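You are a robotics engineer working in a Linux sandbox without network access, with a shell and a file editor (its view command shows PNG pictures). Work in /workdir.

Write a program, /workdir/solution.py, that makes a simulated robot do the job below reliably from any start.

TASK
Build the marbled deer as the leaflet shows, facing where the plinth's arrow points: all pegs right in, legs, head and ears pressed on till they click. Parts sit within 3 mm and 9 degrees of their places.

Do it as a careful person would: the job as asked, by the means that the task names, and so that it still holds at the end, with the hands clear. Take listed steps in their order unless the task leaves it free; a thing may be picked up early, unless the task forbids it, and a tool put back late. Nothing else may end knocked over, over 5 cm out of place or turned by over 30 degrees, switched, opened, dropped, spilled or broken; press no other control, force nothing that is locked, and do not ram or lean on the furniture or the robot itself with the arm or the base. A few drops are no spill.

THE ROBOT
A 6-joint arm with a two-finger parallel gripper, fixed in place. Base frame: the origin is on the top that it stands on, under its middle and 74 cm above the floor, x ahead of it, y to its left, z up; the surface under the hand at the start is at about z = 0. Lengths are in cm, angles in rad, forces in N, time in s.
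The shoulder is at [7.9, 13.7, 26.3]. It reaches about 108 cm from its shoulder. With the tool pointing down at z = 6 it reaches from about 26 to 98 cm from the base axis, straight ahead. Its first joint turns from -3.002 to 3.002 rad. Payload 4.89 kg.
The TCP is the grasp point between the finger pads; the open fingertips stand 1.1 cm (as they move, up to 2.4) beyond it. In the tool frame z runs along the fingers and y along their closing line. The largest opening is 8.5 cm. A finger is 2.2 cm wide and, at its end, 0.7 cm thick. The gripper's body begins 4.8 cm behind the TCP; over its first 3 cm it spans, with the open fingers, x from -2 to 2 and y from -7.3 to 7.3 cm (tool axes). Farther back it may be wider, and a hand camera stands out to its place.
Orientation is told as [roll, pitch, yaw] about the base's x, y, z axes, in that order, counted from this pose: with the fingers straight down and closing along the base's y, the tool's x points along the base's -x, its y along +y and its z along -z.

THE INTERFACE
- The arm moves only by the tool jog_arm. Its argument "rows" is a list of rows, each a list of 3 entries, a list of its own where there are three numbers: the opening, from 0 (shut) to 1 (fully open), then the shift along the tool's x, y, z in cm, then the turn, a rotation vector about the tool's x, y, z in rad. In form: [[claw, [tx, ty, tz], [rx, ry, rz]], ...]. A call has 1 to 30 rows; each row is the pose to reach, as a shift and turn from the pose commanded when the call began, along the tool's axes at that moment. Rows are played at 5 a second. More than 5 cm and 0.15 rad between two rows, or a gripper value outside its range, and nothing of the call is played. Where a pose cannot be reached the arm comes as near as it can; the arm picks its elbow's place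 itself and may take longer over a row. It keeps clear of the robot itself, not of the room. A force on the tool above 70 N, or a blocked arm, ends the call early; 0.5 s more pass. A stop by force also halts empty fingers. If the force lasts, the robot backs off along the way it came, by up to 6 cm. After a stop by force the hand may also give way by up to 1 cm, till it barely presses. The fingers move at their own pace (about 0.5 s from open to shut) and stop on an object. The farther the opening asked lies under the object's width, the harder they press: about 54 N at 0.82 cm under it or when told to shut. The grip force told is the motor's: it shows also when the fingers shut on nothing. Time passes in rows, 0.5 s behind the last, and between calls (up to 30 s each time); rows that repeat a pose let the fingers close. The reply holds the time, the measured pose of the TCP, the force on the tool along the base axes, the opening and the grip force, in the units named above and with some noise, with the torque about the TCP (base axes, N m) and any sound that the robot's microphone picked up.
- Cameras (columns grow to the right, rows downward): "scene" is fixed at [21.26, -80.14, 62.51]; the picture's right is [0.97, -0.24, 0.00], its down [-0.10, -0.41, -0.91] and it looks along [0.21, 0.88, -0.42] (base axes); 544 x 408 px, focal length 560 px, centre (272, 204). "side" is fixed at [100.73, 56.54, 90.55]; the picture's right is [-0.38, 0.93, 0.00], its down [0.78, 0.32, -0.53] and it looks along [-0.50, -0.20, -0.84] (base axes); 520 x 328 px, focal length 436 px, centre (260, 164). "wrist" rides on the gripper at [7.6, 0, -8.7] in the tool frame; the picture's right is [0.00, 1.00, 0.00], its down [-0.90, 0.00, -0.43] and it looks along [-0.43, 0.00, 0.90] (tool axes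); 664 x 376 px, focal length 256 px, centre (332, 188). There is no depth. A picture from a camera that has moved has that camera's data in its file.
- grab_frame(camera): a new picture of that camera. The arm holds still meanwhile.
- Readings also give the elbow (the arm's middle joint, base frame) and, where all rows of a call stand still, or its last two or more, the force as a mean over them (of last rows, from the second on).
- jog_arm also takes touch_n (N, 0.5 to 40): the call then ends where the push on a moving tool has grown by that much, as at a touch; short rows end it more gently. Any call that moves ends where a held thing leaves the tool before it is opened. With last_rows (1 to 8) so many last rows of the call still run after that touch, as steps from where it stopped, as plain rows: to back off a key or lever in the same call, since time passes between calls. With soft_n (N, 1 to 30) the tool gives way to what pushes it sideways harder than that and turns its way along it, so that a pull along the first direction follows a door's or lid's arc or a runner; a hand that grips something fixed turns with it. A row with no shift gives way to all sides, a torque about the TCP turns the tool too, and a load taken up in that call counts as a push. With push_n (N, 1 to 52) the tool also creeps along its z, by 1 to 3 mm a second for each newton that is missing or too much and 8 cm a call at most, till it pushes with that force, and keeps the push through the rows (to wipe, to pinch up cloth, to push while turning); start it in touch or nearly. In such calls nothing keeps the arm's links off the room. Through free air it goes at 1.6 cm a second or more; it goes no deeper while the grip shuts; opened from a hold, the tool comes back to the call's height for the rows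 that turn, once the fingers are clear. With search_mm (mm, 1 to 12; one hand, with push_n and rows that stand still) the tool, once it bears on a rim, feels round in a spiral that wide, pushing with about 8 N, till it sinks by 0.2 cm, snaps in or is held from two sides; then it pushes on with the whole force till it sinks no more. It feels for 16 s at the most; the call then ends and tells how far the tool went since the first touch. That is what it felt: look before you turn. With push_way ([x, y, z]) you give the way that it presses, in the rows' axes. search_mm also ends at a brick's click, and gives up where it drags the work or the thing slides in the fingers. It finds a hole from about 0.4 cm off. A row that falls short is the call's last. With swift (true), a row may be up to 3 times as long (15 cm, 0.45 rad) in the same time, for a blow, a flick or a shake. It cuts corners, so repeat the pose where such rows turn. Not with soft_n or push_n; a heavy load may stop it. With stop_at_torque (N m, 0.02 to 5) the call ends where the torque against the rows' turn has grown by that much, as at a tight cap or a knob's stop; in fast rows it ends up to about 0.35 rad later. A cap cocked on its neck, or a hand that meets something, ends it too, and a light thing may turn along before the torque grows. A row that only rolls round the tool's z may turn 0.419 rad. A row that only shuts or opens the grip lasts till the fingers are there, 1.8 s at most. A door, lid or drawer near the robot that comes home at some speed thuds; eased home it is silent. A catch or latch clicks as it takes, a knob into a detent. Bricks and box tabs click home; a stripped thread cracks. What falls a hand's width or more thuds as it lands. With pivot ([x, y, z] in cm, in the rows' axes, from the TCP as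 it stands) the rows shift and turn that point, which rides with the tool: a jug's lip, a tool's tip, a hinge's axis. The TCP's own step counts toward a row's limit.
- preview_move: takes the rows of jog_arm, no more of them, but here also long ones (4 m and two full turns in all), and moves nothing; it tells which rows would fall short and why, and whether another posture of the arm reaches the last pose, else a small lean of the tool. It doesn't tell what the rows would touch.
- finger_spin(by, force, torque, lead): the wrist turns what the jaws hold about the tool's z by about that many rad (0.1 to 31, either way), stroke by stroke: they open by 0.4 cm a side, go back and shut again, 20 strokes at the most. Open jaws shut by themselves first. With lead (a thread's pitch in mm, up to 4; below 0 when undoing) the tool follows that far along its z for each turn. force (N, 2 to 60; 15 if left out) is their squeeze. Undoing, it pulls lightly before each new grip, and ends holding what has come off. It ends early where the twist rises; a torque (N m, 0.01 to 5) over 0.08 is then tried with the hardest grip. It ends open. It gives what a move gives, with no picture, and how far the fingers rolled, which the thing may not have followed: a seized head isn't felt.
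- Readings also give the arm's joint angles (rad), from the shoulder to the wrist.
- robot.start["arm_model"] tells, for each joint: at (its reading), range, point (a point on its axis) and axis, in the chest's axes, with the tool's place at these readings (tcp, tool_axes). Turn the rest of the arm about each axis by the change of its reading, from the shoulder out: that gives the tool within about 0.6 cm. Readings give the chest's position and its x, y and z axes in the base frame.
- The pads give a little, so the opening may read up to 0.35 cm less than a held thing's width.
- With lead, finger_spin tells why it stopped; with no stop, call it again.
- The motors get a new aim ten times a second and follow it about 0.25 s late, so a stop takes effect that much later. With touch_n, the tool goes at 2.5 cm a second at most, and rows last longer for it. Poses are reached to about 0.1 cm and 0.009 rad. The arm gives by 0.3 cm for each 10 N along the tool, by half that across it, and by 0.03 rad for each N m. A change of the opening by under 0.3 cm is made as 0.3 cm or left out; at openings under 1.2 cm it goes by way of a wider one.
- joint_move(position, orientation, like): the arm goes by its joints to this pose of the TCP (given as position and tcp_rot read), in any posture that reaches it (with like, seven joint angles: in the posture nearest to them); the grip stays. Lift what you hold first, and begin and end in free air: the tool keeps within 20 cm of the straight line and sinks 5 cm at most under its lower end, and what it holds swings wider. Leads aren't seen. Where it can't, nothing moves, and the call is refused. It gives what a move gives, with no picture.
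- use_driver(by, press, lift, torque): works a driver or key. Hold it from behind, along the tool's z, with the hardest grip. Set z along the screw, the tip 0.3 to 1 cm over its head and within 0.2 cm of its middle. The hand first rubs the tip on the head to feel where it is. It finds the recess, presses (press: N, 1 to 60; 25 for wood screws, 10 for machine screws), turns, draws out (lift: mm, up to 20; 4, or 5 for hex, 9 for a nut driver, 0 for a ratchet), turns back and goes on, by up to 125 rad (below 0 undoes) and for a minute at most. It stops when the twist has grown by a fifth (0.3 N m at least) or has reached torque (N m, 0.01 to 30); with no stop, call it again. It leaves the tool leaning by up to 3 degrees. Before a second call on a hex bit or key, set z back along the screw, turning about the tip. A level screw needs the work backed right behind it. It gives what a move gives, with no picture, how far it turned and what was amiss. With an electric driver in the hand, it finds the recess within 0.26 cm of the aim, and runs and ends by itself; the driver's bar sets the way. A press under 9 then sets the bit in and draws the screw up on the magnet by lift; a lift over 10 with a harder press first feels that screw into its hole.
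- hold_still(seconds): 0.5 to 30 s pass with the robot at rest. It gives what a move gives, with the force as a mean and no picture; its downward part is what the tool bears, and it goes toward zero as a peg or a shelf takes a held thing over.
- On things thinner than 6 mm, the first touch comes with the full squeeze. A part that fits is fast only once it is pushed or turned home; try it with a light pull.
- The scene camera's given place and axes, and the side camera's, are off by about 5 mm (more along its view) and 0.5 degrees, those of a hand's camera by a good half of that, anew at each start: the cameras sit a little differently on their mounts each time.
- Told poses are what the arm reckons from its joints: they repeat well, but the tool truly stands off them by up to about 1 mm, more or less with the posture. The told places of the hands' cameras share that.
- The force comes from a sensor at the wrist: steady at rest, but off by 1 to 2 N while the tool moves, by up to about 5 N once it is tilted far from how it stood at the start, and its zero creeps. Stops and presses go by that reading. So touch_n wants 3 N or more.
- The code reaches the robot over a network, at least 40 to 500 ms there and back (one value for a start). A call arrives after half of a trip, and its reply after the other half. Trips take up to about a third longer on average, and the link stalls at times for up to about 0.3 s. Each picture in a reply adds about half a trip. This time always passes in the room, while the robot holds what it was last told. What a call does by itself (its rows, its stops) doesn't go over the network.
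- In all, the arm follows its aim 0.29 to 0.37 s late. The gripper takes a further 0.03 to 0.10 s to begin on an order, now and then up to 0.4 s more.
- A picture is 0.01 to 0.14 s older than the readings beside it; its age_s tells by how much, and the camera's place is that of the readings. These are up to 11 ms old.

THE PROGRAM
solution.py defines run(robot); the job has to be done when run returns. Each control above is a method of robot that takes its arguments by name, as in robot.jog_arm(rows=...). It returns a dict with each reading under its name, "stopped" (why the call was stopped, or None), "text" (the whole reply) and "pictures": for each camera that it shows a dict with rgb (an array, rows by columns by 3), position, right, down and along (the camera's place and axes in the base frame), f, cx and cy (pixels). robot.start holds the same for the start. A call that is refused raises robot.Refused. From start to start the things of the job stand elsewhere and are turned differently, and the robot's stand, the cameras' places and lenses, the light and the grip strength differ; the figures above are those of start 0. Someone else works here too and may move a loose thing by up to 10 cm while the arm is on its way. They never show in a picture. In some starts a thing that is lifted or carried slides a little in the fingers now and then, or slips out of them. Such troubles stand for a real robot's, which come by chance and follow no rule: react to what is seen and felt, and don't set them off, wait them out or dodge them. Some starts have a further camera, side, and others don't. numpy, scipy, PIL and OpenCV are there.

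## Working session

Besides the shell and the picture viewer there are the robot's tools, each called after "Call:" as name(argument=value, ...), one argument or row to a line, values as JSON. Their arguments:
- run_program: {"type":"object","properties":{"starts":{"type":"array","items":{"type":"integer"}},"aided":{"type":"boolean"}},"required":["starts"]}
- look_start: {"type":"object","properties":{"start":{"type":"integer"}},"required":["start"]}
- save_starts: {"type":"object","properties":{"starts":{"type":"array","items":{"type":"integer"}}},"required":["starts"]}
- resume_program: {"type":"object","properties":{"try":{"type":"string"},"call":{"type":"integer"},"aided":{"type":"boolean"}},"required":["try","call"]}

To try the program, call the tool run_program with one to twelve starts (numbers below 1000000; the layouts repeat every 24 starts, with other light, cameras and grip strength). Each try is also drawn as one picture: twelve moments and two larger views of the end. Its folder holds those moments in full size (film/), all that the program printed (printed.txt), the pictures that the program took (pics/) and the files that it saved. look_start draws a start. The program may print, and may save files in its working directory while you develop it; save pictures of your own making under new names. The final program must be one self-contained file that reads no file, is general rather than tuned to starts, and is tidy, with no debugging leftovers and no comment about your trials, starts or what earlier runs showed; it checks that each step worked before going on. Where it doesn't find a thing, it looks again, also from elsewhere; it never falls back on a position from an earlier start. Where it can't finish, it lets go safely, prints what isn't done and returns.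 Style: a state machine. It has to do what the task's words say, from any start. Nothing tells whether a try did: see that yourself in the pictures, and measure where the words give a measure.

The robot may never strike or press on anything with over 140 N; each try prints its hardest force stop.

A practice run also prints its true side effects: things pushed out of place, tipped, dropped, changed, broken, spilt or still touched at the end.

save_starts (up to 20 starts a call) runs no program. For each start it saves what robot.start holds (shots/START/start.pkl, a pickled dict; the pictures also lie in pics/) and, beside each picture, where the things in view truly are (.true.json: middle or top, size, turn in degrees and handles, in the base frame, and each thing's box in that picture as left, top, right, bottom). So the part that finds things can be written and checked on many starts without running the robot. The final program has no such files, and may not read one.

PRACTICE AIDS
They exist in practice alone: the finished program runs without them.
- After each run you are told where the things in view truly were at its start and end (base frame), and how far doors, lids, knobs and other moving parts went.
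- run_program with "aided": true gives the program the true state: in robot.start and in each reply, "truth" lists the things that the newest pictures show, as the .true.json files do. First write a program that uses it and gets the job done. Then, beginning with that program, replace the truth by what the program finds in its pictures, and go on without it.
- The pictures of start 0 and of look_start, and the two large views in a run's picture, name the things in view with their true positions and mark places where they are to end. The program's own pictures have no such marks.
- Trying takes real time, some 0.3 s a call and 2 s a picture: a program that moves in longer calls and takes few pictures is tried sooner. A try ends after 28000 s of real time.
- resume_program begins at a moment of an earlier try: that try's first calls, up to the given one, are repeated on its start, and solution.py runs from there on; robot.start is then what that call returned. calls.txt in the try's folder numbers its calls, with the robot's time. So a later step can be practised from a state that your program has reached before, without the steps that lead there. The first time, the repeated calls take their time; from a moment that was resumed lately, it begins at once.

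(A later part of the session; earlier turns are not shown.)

```bash
cd /workdir; cat dev/src/k_scout.py
```

```text
# ---------------------------------------------------------------- looking round

ON_TABLE = np.array([1.0, 1.0, 0.1, 0.004, 0.004, 0.2])
ARM_ERROR = np.array([0.08, 0.08, 0.06, 0.003, 0.003, 0.004])
ABOVE_LEAFLET, LOOKOUT_HEIGHT = 32.0, 45.0
UNKNOWN_GROUND = box((-150, -150, 0), (150, 150, 9.5), "none")
SURE, DOUBTFUL = 0.75, 0.5


class Scout:
    """Moves the hand about, and finds out with its camera how things lie."""

    def __init__(self, robot):
        self.hand, self.table = Hand(robot), Table()
        self.held, self.wary, self.pads, self.unsure = None, True, [], set()

    def balls(self):
        """Balls that fill the open hand, or the hand and what it holds."""
        if self.held is None:
            return hand_balls(FULL_WIDTH)
        return np.r_[hand_balls(self.hand.width), [np.r_[solid.middle, 0.9 * solid.radius] for solid in self.held.solids]]

    def obstacles(self):
        """What the hand has to keep clear of: while it is wary, a part may be anywhere on the table."""
        return self.table.solids() + [UNKNOWN_GROUND] * self.wary

    def travel(self, T, opening=FULL_WIDTH, then=()):
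        """Goes to T if there is a free way and the poses after it are in reach, and returns whether it did; empty fingers go to that opening."""
        hand, empty = self.hand, self.held is None
        floor = LOOKOUT_HEIGHT - 4 if self.table.leaflet is None else 12.5 * empty
        poses = route(hand.aim, T, hand_balls(opening) if empty else self.balls(), self.obstacles(), floor)
        if poses is None or not hand.reaches(poses + list(then)):
            log("no way", poses is not None)
            return False
        hand.opening = opening if empty else hand.opening
        hand.go(poses)
        return True

    def travel_to_any(self, poses):
        """Goes to the first of the poses to which there is a way, if need be after climbing out of a narrow place; returns whether it did."""
        return any(map(self.travel, poses)) or len(poses) > 0 and self.climb(30) and any(map(self.travel, poses))

    def climb(self, height):
        """Works the hand upward from wherever it is; returns whether it has moved."""
        poses = climb(self.hand.aim, height, self.balls(), self.obstacles())
        if len(poses) > 1:
            self.hand.go(poses, touch_n=6)
        return len(poses) > 1

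    def rise(self, height):
        """Lifts the hand to at least that height and points it down."""
        here = self.hand.aim
        if here[2, 3] > height - 0.5 and lean(here) < 0.8:
            return
        poses = [shifted(upright(here, max(height, here[2, 3]) + up), inward(here[:3, 3]) * by) for by in (0, 6, 12, 22) for up in (0, 8, 16)]
        if not any(self.travel(pose) for pose in itertools.compress(poses, clearance(poses, self.balls(), self.obstacles()) > 1.5)):
            self.climb(height)

    def look(self):
        view = self.hand.look()
        return view.behind(arm_screens(view.holder)[:-1] if self.held is None else [solid.moved(view.holder) for solid in self.held.solids])

    def look_at(self, place, distance, earlier=(), slant=0.0, screens=(), towards=None):
        """A picture of a place, from another side than the earlier views or along towards."""
        mount = self.hand.camera.mount
        poses, distances, slants = viewpoints(place, distance + np.array([0, 3, 7, 13, 22]), (-0.4, 0, 0.25, 0.5, 0.75), mount)
        gaps = clearance(poses, self.balls(), self.obstacles())
        sights = (poses @ mount)[:, :3, 2]
        swing = np.abs(np.nan_to_num(joints(poses)) - joints(self.hand.aim)).max(1)
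        cost = 0.25 * swing + 0.15 * (distances - distance) + 1.5 * np.abs(slants - slant)
        for view in earlier:
            cost += 3 * ramp(sights @ unit(place - view.pose[:3, 3]), 0.8, 1.0)
        if towards is not None:
            cost += 6 * (1 - sights @ towards)
        some = sorted(np.flatnonzero(gaps > 1.2), key=lambda i: cost[i])[:60]
        poses = poses[sorted(some, key=lambda i: cost[i] + 4 * hidden_share((poses[i] @ mount)[:3, 3], place, 1.5, screens))[:8]]
        if not self.travel_to_any(poses):
            raise NoWay("there is no way to a place to look from")
        return self.look()

    # ------------------------------------------------------------ the fixtures

    def hover(self, place):
        """Takes the hand high above a place, or near there."""
        above = frame(place * [1, 1, 0] + LOOKOUT_HEIGHT * Z, turn(Z * polar(place)[1]) @ HAND_DOWN)
        if not self.travel_to_any([shifted(above, inward(place) * by) for by in (0, 5, 10, 16)]):
            raise NoWay("the plinth seems out of reach")

    def look_round(self):
        """Three pictures to all sides of the hand, and those of the fixed cameras."""
        hand, views, q = self.hand, [], joints(self.hand.aim)
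        for roll in np.array([2.1, 0, -2.1]) * np.sign(q[5] + 1e-6):
            hand.go(by_joints(hand.aim, links(np.r_[q[:5], roll][None])[0][0]))
            views.append(self.look())
        return views + [hand.look_from(name) for name in hand.fixed_cameras]

    def find_fixtures(self):
        """Finds the plinth, the leaflet and the wall; returns the pictures taken."""
        hand, table = self.hand, self.table
        if hand.aim[2, 3] < ABOVE_LEAFLET:
            hand.feel(Z * (ABOVE_LEAFLET - hand.aim[2, 3]), 6, 0.5)
        self.climb(LOOKOUT_HEIGHT)
        self.find_pads()
        views = self.look_round()
        place, vote = find_dark_disc(views)
        log("disc", place, vote)
        if vote < 0.4:
            raise Trouble("the plinth is not in sight")
        self.hover(place)
        views = [view for view in views if view.camera is hand.camera] + self.look_round()
        matches = recognise(["plinth"], place, views, [], tries=6)
        leaflet, vote = find_leaflet(views, place)
        log("plinth", matches[0].score, matches[0].pose[:3, 3], "leaflet", leaflet.score, vote)
        if not matches or vote < 0.3:
            raise Trouble("the plinth and the leaflet can't be made out")
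        table.plinth, table.leaflet = matches[0].pose, Thing("leaflet", leaflet.pose)
        table.walls = [box((-25, 12, 0), (80, 40, 150), "none").moved(leaflet.pose)]
        for side in (-1, 1):
            views.append(self.look_at(carry(leaflet.pose, (10 * side, 5, 22)), 35, slant=0.6, towards=leaflet.pose[:3, :3] @ unit([0, 1, -0.6])))
        leaflet, vote = find_leaflet(views, place)
        wall, wall_vote = find_wall(views, leaflet.pose)
        log("leaflet", leaflet.score, vote, "wall", wall_vote, twist(leaflet.pose, wall)[[1, 5]])
        table.leaflet.pose = leaflet.pose
        if wall_vote > 0.1:
            table.walls = [box((-150, -0.5, 0), (150, 40, 150), "none").moved(wall)]
        return [view for view in views if view.camera is hand.camera]

    def find_pads(self):
        """Finds roughly where the camera truly sits, from how the pads show in it."""
        hand, camera, self.pads, found = self.hand, self.hand.camera, [], []
        for width in (2.5, FULL_WIDTH):
            hand.set_opening(width)
            view = hand.look().bare
            view.screens = []
            self.pads.append([pad_shape(hand.width), np.eye(4), [view], [0.01] * 3 + [1e-3] * 3])
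        for offset in itertools.product((0, -0.25, 0.25, -0.5, 0.5), (0, -0.3, 0.3), (0, -0.45, 0.45)):
            camera.mount = camera.told @ frame(offset)
            calibrate(camera, [[shape, np.eye(4), views, spread] for shape, _, views, spread in self.pads], (6, 4, 3, 2, 1.5, 1))
            found.append((np.mean([fit(shape, T, views, spread, (1,)).score for shape, T, views, spread in self.pads]), camera.mount))
        camera.mount = max(found, key=lambda entry: entry[0])[1]
        log("pads", max(entry[0] for entry in found), twist(camera.told, camera.mount))

    def calibrate(self, distance, earlier):
        """Finds where the camera truly sits, from the pads and from the plinth seen from all sides."""
        hand, table, views = self.hand, self.table, []
        for slant in (0, 0, 0, 0.4):
            views.append(self.look_at(carry(table.plinth, 1.6 * Z), distance, views, slant, table.surroundings()))
        screened = [view.behind(table.surroundings()) for view in views + earlier]
        start = recognise(["plinth"], table.plinth[:3, 3], views, table.surroundings(), tries=6, most_views=4)[0].pose
        start, arrow = along_arrow(fit(table.deer(), start, screened, ON_TABLE, WIDE).pose, screened)
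        start = fit(table.deer(), start, screened, ON_TABLE, WIDE).pose
        plinth = [table.deer(), shifted(start, -Z * start[2, 3]), screened, [1, 1, 0.004, 0.003, 0.003, 0.2]]
        calibrate(hand.camera, self.pads + [plinth], NEAR + FINE)
        result = fit(table.deer(), plinth[1], screened, ON_TABLE, FINE)
        log("camera", twist(hand.camera.told, hand.camera.mount), "plinth", result.score, result.pose[:3, 3], "arrow", arrow)
        snap("calib", [(v, table.deer(), result.pose) for v in screened[:4]])
        if min(result.score, arrow) < DOUBTFUL:
            raise Trouble("the plinth and its arrow can't be made out")
        table.plinth = result.pose
        return views

    def match_deer(self, start, views, spread, widths):
        """Fits the plinth and the parts that are surely on it to these views."""
        table = self.table
        sure, doubted = ([name for name in table.built if (name in self.unsure) == doubt] for doubt in (False, True))
        return fit(table.deer(sure), start, views, spread, widths, table.surroundings() + table.deer(doubted).moved(start).solids)

    def follow_plinth(self):
        """Makes sure that the plinth still stands where it did, and finds it anew if it has been moved."""
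        table, screens = self.table, self.table.surroundings()
        views = [self.look_at(table.plinth[:3, 3], 32, slant=0.5, screens=screens)]
        if self.match_deer(table.plinth, views, ARM_ERROR, NEAR).score > DOUBTFUL + 0.1:
            return
        self.hover(table.plinth[:3, 3])
        place, views = find_dark_disc(self.look_round())[0], []
        if np.linalg.norm(place - table.plinth[:3, 3]) > 15:
            place = table.plinth[:3, 3]
        for _ in range(3):
            views.append(self.look_at(place, 32 if len(table.built) > 3 else 22, views, 0.4, screens))
        places = [table.plinth[:3, 3]] + [match.pose[:3, 3] for match in recognise(["plinth"], place, views, screens, tries=6)[:2]]
        starts = [frame(place, turn(Z * angle) @ table.plinth[:3, :3]) for place in places for angle in (0, -0.3, 0.3, -0.6, 0.6, -0.9, 0.9)]
        best = max((self.match_deer(start, views, ON_TABLE, WIDE + FINE) for start in starts), key=lambda result: result.score)
        log("plinth anew", best.score, twist(table.plinth, best.pose))
        if best.score < DOUBTFUL:
            raise Trouble("the deer can't be made out")
        table.plinth = best.pose

    def look_round_deer(self):
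        """Pictures of the deer from four sides; notes it if they show that the plinth has shifted."""
        table, views, screens = self.table, [], self.table.surroundings()
        middle = carry(table.plinth, Z * table.deer().points[:, 2].max() / 2)
        for side in np.arange(4) * np.pi / 2 + np.pi / 4:
            with contextlib.suppress(NoWay):
                views.append(self.look_at(middle, 25, views, 0.7, screens, table.plinth[:3, :3] @ turn(Z * side) @ unit([1, 0, -0.6])))
        if not views:
            raise NoWay("there is no way to look at the deer")
        result = self.match_deer(table.plinth, views, ON_TABLE, WIDE + FINE)
        shift, angle = apart(table.plinth, result.pose)
        log("round deer", result.score, shift, angle)
        if result.score > DOUBTFUL + 0.1 and (shift > 0.2 or angle > 0.03):
            table.plinth = result.pose
        return views

    # ------------------------------------------------------------ the loose things

    def make_out(self, kinds, place, views, screens, **options):
        """The best matches at a place; next to the block or the plinth a part may be raised and turned anyhow."""
        matches = recognise(kinds, place, views, screens, **options)
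        for rests, enough in ((raised, 0.9), (tumbled, 0.8)):
            best = max([match.score for match in matches], default=0)
            if kinds != ["block"] and best < enough and (self.table.is_uneven(place) or rests is tumbled and 0.35 < best < 0.65):
                matches += recognise(kinds, place, views, screens, rests, **options)
        return sorted(matches, key=merit, reverse=True)

    def identify(self, colour, place, views):
        """Notes the thing of that colour at a place, if there is one; adds pictures until two near ones show it."""
        table = self.table
        kinds = sorted({kind for kind in table.wanted() if MAIN_COLOUR[kind] == colour})
        screens, radius = table.solids(), min(SHAPES[kind].radius for kind in kinds)
        for _ in range(2):
            near = [view for view in views if np.linalg.norm(view.pose[:3, 3] - place) < 28 + 2 * radius]
            near = [patch.view for patch in best_patches(place, radius, near, screens, 2)] if near else []
            if len(near) < 2 or unit(place - near[0].pose[:3, 3]) @ unit(place - near[1].pose[:3, 3]) > 0.93:
                views.append(self.look_at(place, 20 + radius, near[:1], screens=screens))
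        matches = self.make_out(kinds, place, views, screens)
        log("spot", colour, place.round(), [(m.kind, round(float(m.score), 2), round(float(m.pose[2, 2]), 1)) for m in matches[:2]])
        if matches and matches[0].score > DOUBTFUL - (0.25 if table.in_groove(matches[0]) else 0.1):
            table.add(Thing(*matches[0]))

    def sort_out(self, views, tried, least_vote):
        """Goes through the spots of colour that nothing known explains, while things of that colour are missing or in doubt."""
        table, ground = self.table, self.table.ground(0.6)
        for colour in SIGNS:
            while any(MAIN_COLOUR[kind] == colour for kind in table.missing(SURE)):
                needed = least_vote if any(MAIN_COLOUR[kind] == colour for kind in table.missing(DOUBTFUL)) else 0.65
                places = [place for place, vote in find_spots(views, colour, ground, table.explaining(colour)) if vote > needed
                          and all(other != colour or np.linalg.norm((place - where)[:2]) > 2 for other, where in tried)]
                if not places:
                    break
                tried.append((colour, places[0]))
                with contextlib.suppress(NoWay):
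                    self.identify(colour, places[0], views)

    def search(self, views, focus, thorough=False):
        """Finds the missing things, if thorough also those in doubt: in these views, then in new ones farther and farther from the focus."""
        table, tried = self.table, []
        places = table.ground(4) + Z
        places = places[np.argsort(np.linalg.norm(places - focus, axis=1))]
        while True:
            self.sort_out(views, tried, 0.3 if thorough else 0.45)
            screens = table.solids()
            seen = sum(view.shows(places, screens) * (np.linalg.norm(places - view.pose[:3, 3], axis=1) < 60) for view in views)
            places = places[np.zeros(len(places)) + seen < 2]
            if not len(places) or not table.missing(thorough * (DOUBTFUL + 0.15)):
                return
            log("search", places[0].round(), table.missing(0))
            with contextlib.suppress(NoWay):
                for _ in range(2):
                    views.append(self.look_at(places[0], 32, views[-1:], slant=-0.4, screens=screens))
            places = places[np.linalg.norm(places - places[0], axis=1) > 14]

    def look_again(self, focus, thorough):
        """Looks round a place anew, forgets the things that have gone from where they were, and finds the missing ones."""
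        table, views, gone = self.table, [], []
        for _ in range(3):
            views.append(self.look_at(focus * [1, 1, 0], 33, views, slant=-0.2, screens=table.deer_solids()))
        for thing in list(table.things):
            screens = table.solids(thing)
            patches = best_patches(thing.place, thing.shape.radius + 2, views, screens, 2)
            if len(patches) == 2 and np.linalg.norm((thing.place - focus)[:2]) < 25:
                result = refine(thing.kind, thing.pose, [patch.view for patch in patches], screens, FINE)
                if judge(thing.kind, result, patches).score < 0.45:
                    log("gone", thing.kind)
                    table.things.remove(thing)
                    gone.append(Thing(thing.kind, thing.pose, 0.0))
        self.search(views, focus, thorough)
        for thing in gone:
            table.add(thing)
        self.wary = False

    def inspect(self, part):
        """Looks closely at a loose part until it is clear what it is and how it lies; returns the pictures."""
        table, place = self.table, part.place
        screens, distance = table.solids(part), 12.5 + 0.9 * part.shape.radius
        kinds = sorted({kind for kind in table.wanted() if MAIN_COLOUR[kind] == MAIN_COLOUR[part.kind]} | {part.kind})
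        views = [self.look_at(place, distance, screens=screens)]
        if part.score > DOUBTFUL and refine(part.kind, part.pose, views, screens, WIDE).score < 0.3:
            table.things.remove(part)
            raise Trouble(f"the {part.kind} is no longer where it was")
        hints, front = [part], heading(part.pose[:3, 1] if abs(part.pose[2, 1]) < 0.7 else part.pose[:3, 0])
        for side in (None, front, front + np.pi, front + np.pi / 2):
            towards = None if side is None else turn(Z * side) @ unit([1, 0, -0.7])
            views.append(self.look_at(place, distance, views, 0.3 if side is None else 0.6, screens, towards))
            matches = self.make_out(kinds, place, views, screens, most_views=len(views), hints=hints)
            best = matches[0] if matches else Match(part.kind, part.pose, 0.0)
            rivals = [match for match in matches if differ(match, best)][:1]
            log("inspect", best.kind, best.score, best.pose[2].round(2), [(m.kind, round(float(m.score), 2), round(float(m.pose[2, 2]), 1)) for m in rivals])
            if best.score < 0.3 or best.score > SURE and all((merit(best) - merit(rival)) * len(views) > 0.16 for rival in rivals):
                break
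            hints = [best] + rivals
        snap("inspect", [(v, SHAPES[best.kind], best.pose, screens) for v in views])
        table.things.remove(part)
        if best.score < DOUBTFUL - 0.2 * table.in_groove(best):
            raise Trouble(f"the {part.kind} can't be made out where it was")
        part.kind, part.pose, part.score = best.kind, best.pose, 1 + best.score
        table.add(part)
        for thing in table.things:
            if thing is not part and min(solid.gap(part.place) for solid in thing.solids) < 8:
                result = refine(thing.kind, thing.pose, views, table.solids(thing), WIDE)
                log("   next to", thing.kind, result.score, result.seen, twist(thing.pose, result.pose).round(2))
                thing.pose = result.pose if result.score > 0.65 and result.seen > 100 else thing.pose
        return views
```

```bash
cd /workdir; cat runs/039_start222/printed.txt; head -150 runs/039_start222/calls.txt | cut -c1-150; ls runs/039_start222/pics | wc -l; cat dev/lib.py
```

```text
body: the body is no longer where it was
Not done: right leg
1 4.0 s jog_arm
2 10.6 s jog_arm
3 12.1 s jog_arm
4 12.2 s grab_frame
5 13.9 s jog_arm
6 14.0 s grab_frame
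7 19.6 s jog_arm
8 19.7 s grab_frame
9 24.5 s jog_arm
10 26.7 s jog_arm
11 26.8 s grab_frame
12 31.6 s jog_arm
13 33.8 s jog_arm
14 33.9 s grab_frame
15 34.0 s grab_frame
16 34.2 s grab_frame
17 34.5 s preview_move
18 38.5 s jog_arm
19 40.6 s jog_arm
20 45.2 s jog_arm
21 46.8 s jog_arm
22 46.9 s grab_frame
23 51.7 s jog_arm
24 53.9 s jog_arm
25 54.0 s grab_frame
26 58.8 s jog_arm
27 61.0 s jog_arm
28 61.1 s grab_frame
29 61.2 s grab_frame
30 61.4 s grab_frame
31 65.2 s preview_move
32 69.8 s jog_arm
33 74.4 s jog_arm
34 78.1 s jog_arm
35 78.2 s grab_frame
36 78.4 s preview_move
37 80.8 s jog_arm
38 80.9 s grab_frame
39 87.9 s preview_move
40 91.5 s jog_arm
41 91.6 s grab_frame
42 91.8 s preview_move
43 96.6 s jog_arm
44 98.1 s jog_arm
45 98.2 s grab_frame
46 98.4 s preview_move
47 103.2 s jog_arm
48 105.0 s jog_arm
49 105.1 s grab_frame
50 105.3 s preview_move
51 109.9 s jog_arm
52 110.0 s grab_frame
53 117.0 s preview_move
54 120.2 s jog_arm
55 120.2 s grab_frame
56 121.0 s preview_move
57 121.6 s preview_move
58 128.4 s jog_arm
59 130.8 s jog_arm
60 130.9 s grab_frame
61 133.9 s preview_move
62 136.5 s jog_arm
63 136.6 s grab_frame
64 136.8 s preview_move
65 141.6 s jog_arm
66 143.2 s jog_arm
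67 143.2 s grab_frame
68 145.3 s preview_move
69 149.3 s jog_arm
70 151.4 s jog_arm
71 151.5 s grab_frame
72 154.7 s preview_move
73 158.9 s jog_arm
74 159.0 s grab_frame
75 189.1 s preview_move
76 191.7 s jog_arm
77 191.8 s grab_frame
78 195.7 s preview_move
79 199.7 s jog_arm
80 199.8 s grab_frame
81 207.9 s preview_move
82 212.7 s jog_arm
83 217.5 s jog_arm
84 223.7 s jog_arm
85 223.8 s grab_frame
86 224.0 s preview_move
87 224.9 s jog_arm
88 225.0 s grab_frame
89 230.8 s preview_move
90 236.6 s jog_arm
91 236.7 s grab_frame
92 242.5 s preview_move
93 245.6 s jog_arm
94 245.7 s grab_frame
95 246.0 s preview_move
96 250.8 s jog_arm
97 252.4 s jog_arm
98 252.4 s grab_frame
99 252.7 s preview_move
100 257.3 s jog_arm
101 258.9 s jog_arm
102 259.0 s grab_frame
103 259.3 s preview_move
104 262.7 s jog_arm
105 262.8 s grab_frame
106 274.5 s preview_move
107 278.4 s jog_arm
108 278.6 s grab_frame
109 278.9 s preview_move
110 283.0 s jog_arm
111 283.1 s grab_frame
112 301.6 s preview_move
113 305.8 s jog_arm
114 305.8 s grab_frame
115 306.1 s preview_move
116 310.7 s jog_arm
117 310.8 s grab_frame
118 316.8 s preview_move
119 322.1 s jog_arm
120 327.5 s jog_arm
121 329.7 s jog_arm
122 329.8 s grab_frame
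123 330.8 s jog_arm
124 334.8 s jog_arm
125 337.0 s jog_arm
126 338.2 s jog_arm
127 340.2 s jog_arm
128 340.3 s grab_frame
129 340.6 s preview_move
130 346.2 s jog_arm
131 349.0 s jog_arm
132 350.4 s jog_arm
133 350.5 s grab_frame
134 352.4 s jog_arm
135 352.5 s grab_frame
136 354.2 s jog_arm
137 355.4 s jog_arm
138 356.4 s jog_arm
139 356.5 s grab_frame
140 357.6 s jog_arm
141 359.0 s jog_arm
142 365.0 s jog_arm
143 366.4 s jog_arm
144 369.8 s jog_arm
145 373.1 s jog_arm
146 376.9 s jog_arm
147 378.1 s jog_arm
148 380.3 s jog_arm
149 380.4 s grab_frame
150 380.7 s preview_move
376
import glob,pickle,sys,os,inspect,time
import types
for f in ['head']+sorted(os.path.basename(x)[:-3] for x in glob.glob('/workdir/dev/src/?_*.py')):
    p=f'/workdir/dev/src/{f}.py'; exec(compile(open(p).read(),p,'exec'))
np.set_printoptions(precision=3,suppress=True,linewidth=170)
def grid(ims,n):
    h=max(i.shape[0] for i in ims);w=max(i.shape[1] for i in ims);r=(len(ims)+n-1)//n
    o=np.zeros((r*h,n*w,3),np.uint8)
    for k,i in enumerate(ims): o[k//n*h:k//n*h+i.shape[0],k%n*w:k%n*w+i.shape[1]]=i
    return o
def draw(view,shape,T,screens=(),size=300,label='',half=None):
    e=outline(shape,T,view,screens,1.5); o,w=find_edges(view,e,1.)
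    P=view.project(carry(T,shape.points)); P=np.clip(P,0,view.size); c=(P.min(0)+P.max(0))/2; h=half or max(np.ptp(P,axis=0).max()/2+8,20); k=size/(2*h)
    M=np.array([[-k,0,size/2+k*c[0]],[0,-k,size/2+k*c[1]]])
    im=cv2.warpAffine(np.clip(view.rgb*view.grey,0,255).astype(np.uint8)[:,:,::-1].copy(),M,(size,size),flags=cv2.INTER_CUBIC)
    for p,oo,ww in zip(e.pixels@M[:,:2].T+M[:,2],o,w):
        col=(0,255,0) if abs(oo)<.7 and ww>.15 else (0,0,255)
        cv2.circle(im,tuple((p*8).round().astype(int)),5,col,-1,cv2.LINE_AA,3)
    cv2.putText(im,label,(3,12),0,.42,(0,255,255),1)
    return im
exec(compile(open('/workdir/dev/devkit.py').read(),'/workdir/dev/devkit.py','exec'))
def log(*a): print(*[round(float(x),3) if isinstance(x,(float,np.floating)) else x for x in a])
def replies(run):
    d=glob.glob(f'/workdir/runs/{run}*')[0]; out=[]
    with open(d+'/replies.pkl','rb') as f:
        while True:
            try: out.append(pickle.load(f))
            except EOFError: break
    return d,out
thaw=lambda p:_thaw(pickle.load(open(p,'rb')),{})
class Replay:
    """Plays back a run's replies from call n on."""
    class Refused(Exception): pass
    def __init__(s,run,n=0):
        s.d,R=replies(run); s.R={r[0]:r for r in R}; s.n=n; _STATE['n']=n
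        s.start=s.full(min(s.R)) if min(s.R)==0 else None
    def full(s,n):
        r=dict(s.R[n][3]); k=n-min(s.R)
        r['pictures']={c:dict(p,rgb=cv2.imdecode(p['rgb'],1)) for c,p in r['pictures'].items()}
        return r
    def __getattr__(s,name):
        def call(**kw):
            s.n+=1; _STATE['n']=s.n
            if s.n not in s.R or s.R[s.n][1]!=name: raise EOFError(f'replay diverges at {s.n}: {name}')
            return s.full(s.n)
        return call
def resumed(run,label):
    d=glob.glob(f'/workdir/runs/{run}*')[0]; f=sorted(glob.glob(f'{d}/k*{label}*.pkl'))[0]
    b=thaw(f); b.hand.robot=Replay(run,int(os.path.basename(f)[1:5])); return b
os.makedirs('/tmp/rp',exist_ok=True); os.chdir('/tmp/rp')
import json
def shot_truth(s):
    tr={}
    for f in glob.glob(f'/workdir/shots/{s}/pics/*.true.json'):
        for t in json.load(open(f))['things']: tr[t['name']+str(t['centre'])]=t
    return list(tr.values())
def run_views(run):
    """all pictures of a run as (n, camera name, View), and the truth"""
    rp=Replay(run); hand=Hand(rp); out=[]; tr={}; reading=rp.start
    for n in sorted(rp.R):
        r=rp.full(n)
        for t in r.get('truth',[]): tr[t['name']+str(np.round(t['centre']))]=t
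        if 'position' in r: reading=r
        for c,p in r['pictures'].items():
            if c=='wrist':
                H=camera_pose(p)@inverse(hand.camera.told); v=View(p,H,hand.camera,[s.moved(H) for s in finger_screens(min(reading['width'],8.5))]+arm_screens(H)[:-1])
            else: v=View(p,camera_pose(p),Camera(np.eye(4)),arm_screens(tool_pose(reading)))
            v.hand=tool_pose(reading); out.append((n,c,v))
    return out,list(tr.values())
def bgr(v): return np.clip(v.rgb*v.grey,0,255).astype(np.uint8)[:,:,::-1].copy()
def survey_data(run,upto=100):
    """wrist views (calibrated), kept scout, truth"""
    d=glob.glob(f'/workdir/runs/{run}*')[0]; b=thaw(sorted(glob.glob(d+'/k*survey*.pkl'))[0]); rp=Replay(run); V=[]; w=8.5
    for n in sorted(rp.R):
        if n>upto: break
        r=rp.R[n][3]; w=min(r.get('width',w),8.5)
        if 'wrist' in r['pictures'] and n>6:
            p=rp.full(n)['pictures']['wrist']; H=camera_pose(p)@inverse(b.hand.camera.told)
            v=View(p,H,b.hand.camera,[s.moved(H) for s in finger_screens(w)]+arm_screens(H)[:-1]); v.n=n; V.append(v)
    return V,b,pickle.load(open(d+'/truth.pkl','rb'))
def crop(v,place,r,size=200):
    c=v.project(np.array(place,float)); h=r*v.f/((place-v.pose[:3,3])@v.pose[:3,2]); k=size/(2*h)
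    return cv2.warpAffine(bgr(v),np.array([[-k,0,size/2+k*c[0]],[0,-k,size/2+k*c[1]]]),(size,size),flags=cv2.INTER_CUBIC)
def views_of(run,b,a,z):
    rp=Replay(run); V=[]; w=8.5
    for n in sorted(rp.R):
        r=rp.R[n][3]; w=min(r.get('width',w),8.5)
        if a<=n<=z and 'wrist' in r['pictures']:
            p=rp.full(n)['pictures']['wrist']; H=camera_pose(p)@inverse(b.hand.camera.told)
            v=View(p,H,b.hand.camera,[s.moved(H) for s in finger_screens(w)]+arm_screens(H)[:-1]); v.n=n; V.append(v)
    return V
```

```bash
cd /workdir; sed -n 150,300p runs/039_start222/calls.txt | awk '{printf "%s:%s:%s ", $1,$2,substr($4,1,4)}'; echo; ls runs/039_start222/pics | grep png | head -80 | tr '\n' ' '; cat runs/039_start222/pics/030_wrist.json
```

```text
150:380.7:prev 151:385.2:jog_ 152:385.3:grab 153:385.8:prev 154:388.8:jog_ 155:388.9:grab 156:389.2:prev 157:393.4:jog_ 158:393.4:grab 159:410.6:prev 160:416.6:jog_ 161:419.0:jog_ 162:419.1:grab 163:435.4:prev 164:440.8:jog_ 165:446.2:jog_ 166:449.3:jog_ 167:449.4:grab 168:467.6:prev 169:470.4:jog_ 170:470.5:grab 171:494.6:prev 172:500.0:jog_ 173:504.0:jog_ 174:504.1:grab 175:505.1:jog_ 176:506.1:jog_ 177:510.1:jog_ 178:512.7:jog_ 179:513.7:jog_ 180:516.1:jog_ 181:517.2:jog_ 182:519.2:jog_ 183:519.3:grab 184:520.6:prev 185:525.7:jog_ 186:527.7:jog_ 187:529.3:jog_ 188:529.4:grab 189:531.5:jog_ 190:531.6:grab 191:534.4:jog_ 192:535.6:jog_ 193:535.7:grab 194:538.2:jog_ 195:539.6:jog_ 196:542.2:jog_ 197:543.6:jog_ 198:544.5:jog_ 199:546.6:jog_ 200:548.0:jog_ 201:549.0:jog_ 202:551.4:jog_ 203:552.8:jog_ 204:553.8:jog_ 205:556.4:jog_ 206:557.7:jog_ 207:561.1:jog_ 208:564.5:jog_ 209:568.0:jog_ 210:571.3:jog_ 211:574.7:jog_ 212:578.5:jog_ 213:579.7:jog_ 214:581.9:jog_ 215:582.0:grab 216:582.3:prev 217:586.0:jog_ 218:586.1:grab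 219:591.1:prev 220:594.1:jog_ 221:594.2:grab 222:595.3:jog_ 223:596.2:jog_ 224:600.2:jog_ 225:602.6:jog_ 226:603.8:jog_ 227:605.1:jog_ 228:606.3:jog_ 229:607.7:jog_ 230:611.0:jog_ 231:614.4:jog_ 232:617.8:jog_ 233:621.1:jog_ 234:624.5:jog_ 235:627.9:jog_ 236:629.1:jog_ 237:631.3:jog_ 238:631.4:grab 239:631.7:prev 240:635.5:jog_ 241:635.5:grab 242:640.7:prev 243:644.4:jog_ 244:644.5:grab 245:645.6:jog_ 246:649.6:jog_ 247:652.2:jog_ 248:653.4:jog_ 249:654.8:jog_ 250:656.0:jog_ 251:657.3:jog_ 252:660.7:jog_ 253:664.1:jog_ 254:667.5:jog_ 255:670.8:jog_ 256:674.2:jog_ 257:677.8:jog_ 258:679.0:jog_ 259:681.2:jog_ 260:681.2:grab 261:681.5:prev 262:685.3:jog_ 263:685.4:grab 264:690.2:prev 265:694.0:jog_ 266:694.1:grab 267:695.1:jog_ 268:699.1:jog_ 269:701.3:jog_ 270:702.5:jog_ 271:703.9:jog_ 272:705.3:jog_ 273:706.6:jog_ 274:710.0:jog_ 275:713.4:jog_ 276:716.8:jog_ 277:720.1:jog_ 278:723.5:jog_ 279:727.1:jog_ 280:728.3:jog_ 281:730.5:jog_ 282:730.6:grab 283:730.8:prev 284:734.6:jog_ 285:734.7:grab 286:735.4:prev 287:739.2:jog_ 288:739.3:grab 289:744.4:prev 290:750.2:jog_ 291:752.3:jog_ 292:752.4:grab 293:753.5:jog_ 294:757.5:jog_ 295:760.6:jog_ 296:761.8:jog_ 297:763.1:jog_ 298:764.3:jog_ 299:765.7:jog_ 300:769.0:jog_ 
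000_scene.png 000_side.png 000_wrist.png 005_wrist.png 007_wrist.png 010_wrist.png 014_wrist.png 018_wrist.png 019_scene.png 020_side.png 028_wrist.png 032_wrist.png 036_wrist.png 037_scene.png 038_side.png 045_wrist.png 048_wrist.png 052_wrist.png 057_wrist.png 062_wrist.png 066_wrist.png 070_wrist.png 076_wrist.png 080_wrist.png 084_wrist.png 089_wrist.png 093_wrist.png 097_wrist.png 101_wrist.png 107_wrist.png 111_wrist.png 115_wrist.png 118_wrist.png 123_wrist.png 127_wrist.png 130_wrist.png 134_wrist.png 137_wrist.png 141_wrist.png 144_wrist.png 150_wrist.png 157_wrist.png 162_wrist.png 164_wrist.png 168_wrist.png 180_wrist.png 183_wrist.png 186_wrist.png 189_wrist.png 194_wrist.png 200_wrist.png 204_wrist.png 209_wrist.png 218_wrist.png 224_wrist.png 226_wrist.png 229_wrist.png 252_wrist.png 256_wrist.png 259_wrist.png 277_wrist.png 280_wrist.png 283_wrist.png 300_wrist.png 303_wrist.png 307_wrist.png 324_wrist.png 327_wrist.png 330_wrist.png 334_wrist.png 351_wrist.png 354_wrist.png 357_wrist.png 362_wrist.png 367_wrist.png 370_wrist.png 376_wrist.png 380_wrist.png 383_wrist.png 386_wrist.png cat: runs/039_start222/pics/030_wrist.json: No such file or directory
```

```bash
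cd /workdir; cat > /tmp/m.py <<'E'
import sys,cv2,numpy as np,glob,os
d=sys.argv[1]; ns=sys.argv[2].split(','); cols=int(sys.argv[3]) if len(sys.argv)>3 else 3
ims=[]
for n in ns:
    im=cv2.imread(glob.glob(f'{d}/pics/{int(n):03d}_*.png')[0]); im=cv2.resize(im,(664,376)); cv2.putText(im,n,(5,20),0,.7,(0,255,255),2); ims.append(im)
h,w=376,664; r=(len(ims)+cols-1)//cols; o=np.zeros((r*h,cols*w,3),np.uint8)
for k,i in enumerate(ims): o[k//cols*h:k//cols*h+h,k%cols*w:k%cols*w+w]=i
cv2.imwrite('/tmp/m.png',o)
E
python3 /tmp/m.py runs/039_start222 183,186,189,194,200,204,209,218,224,226,229,252 3
```

```text
(no output)
```

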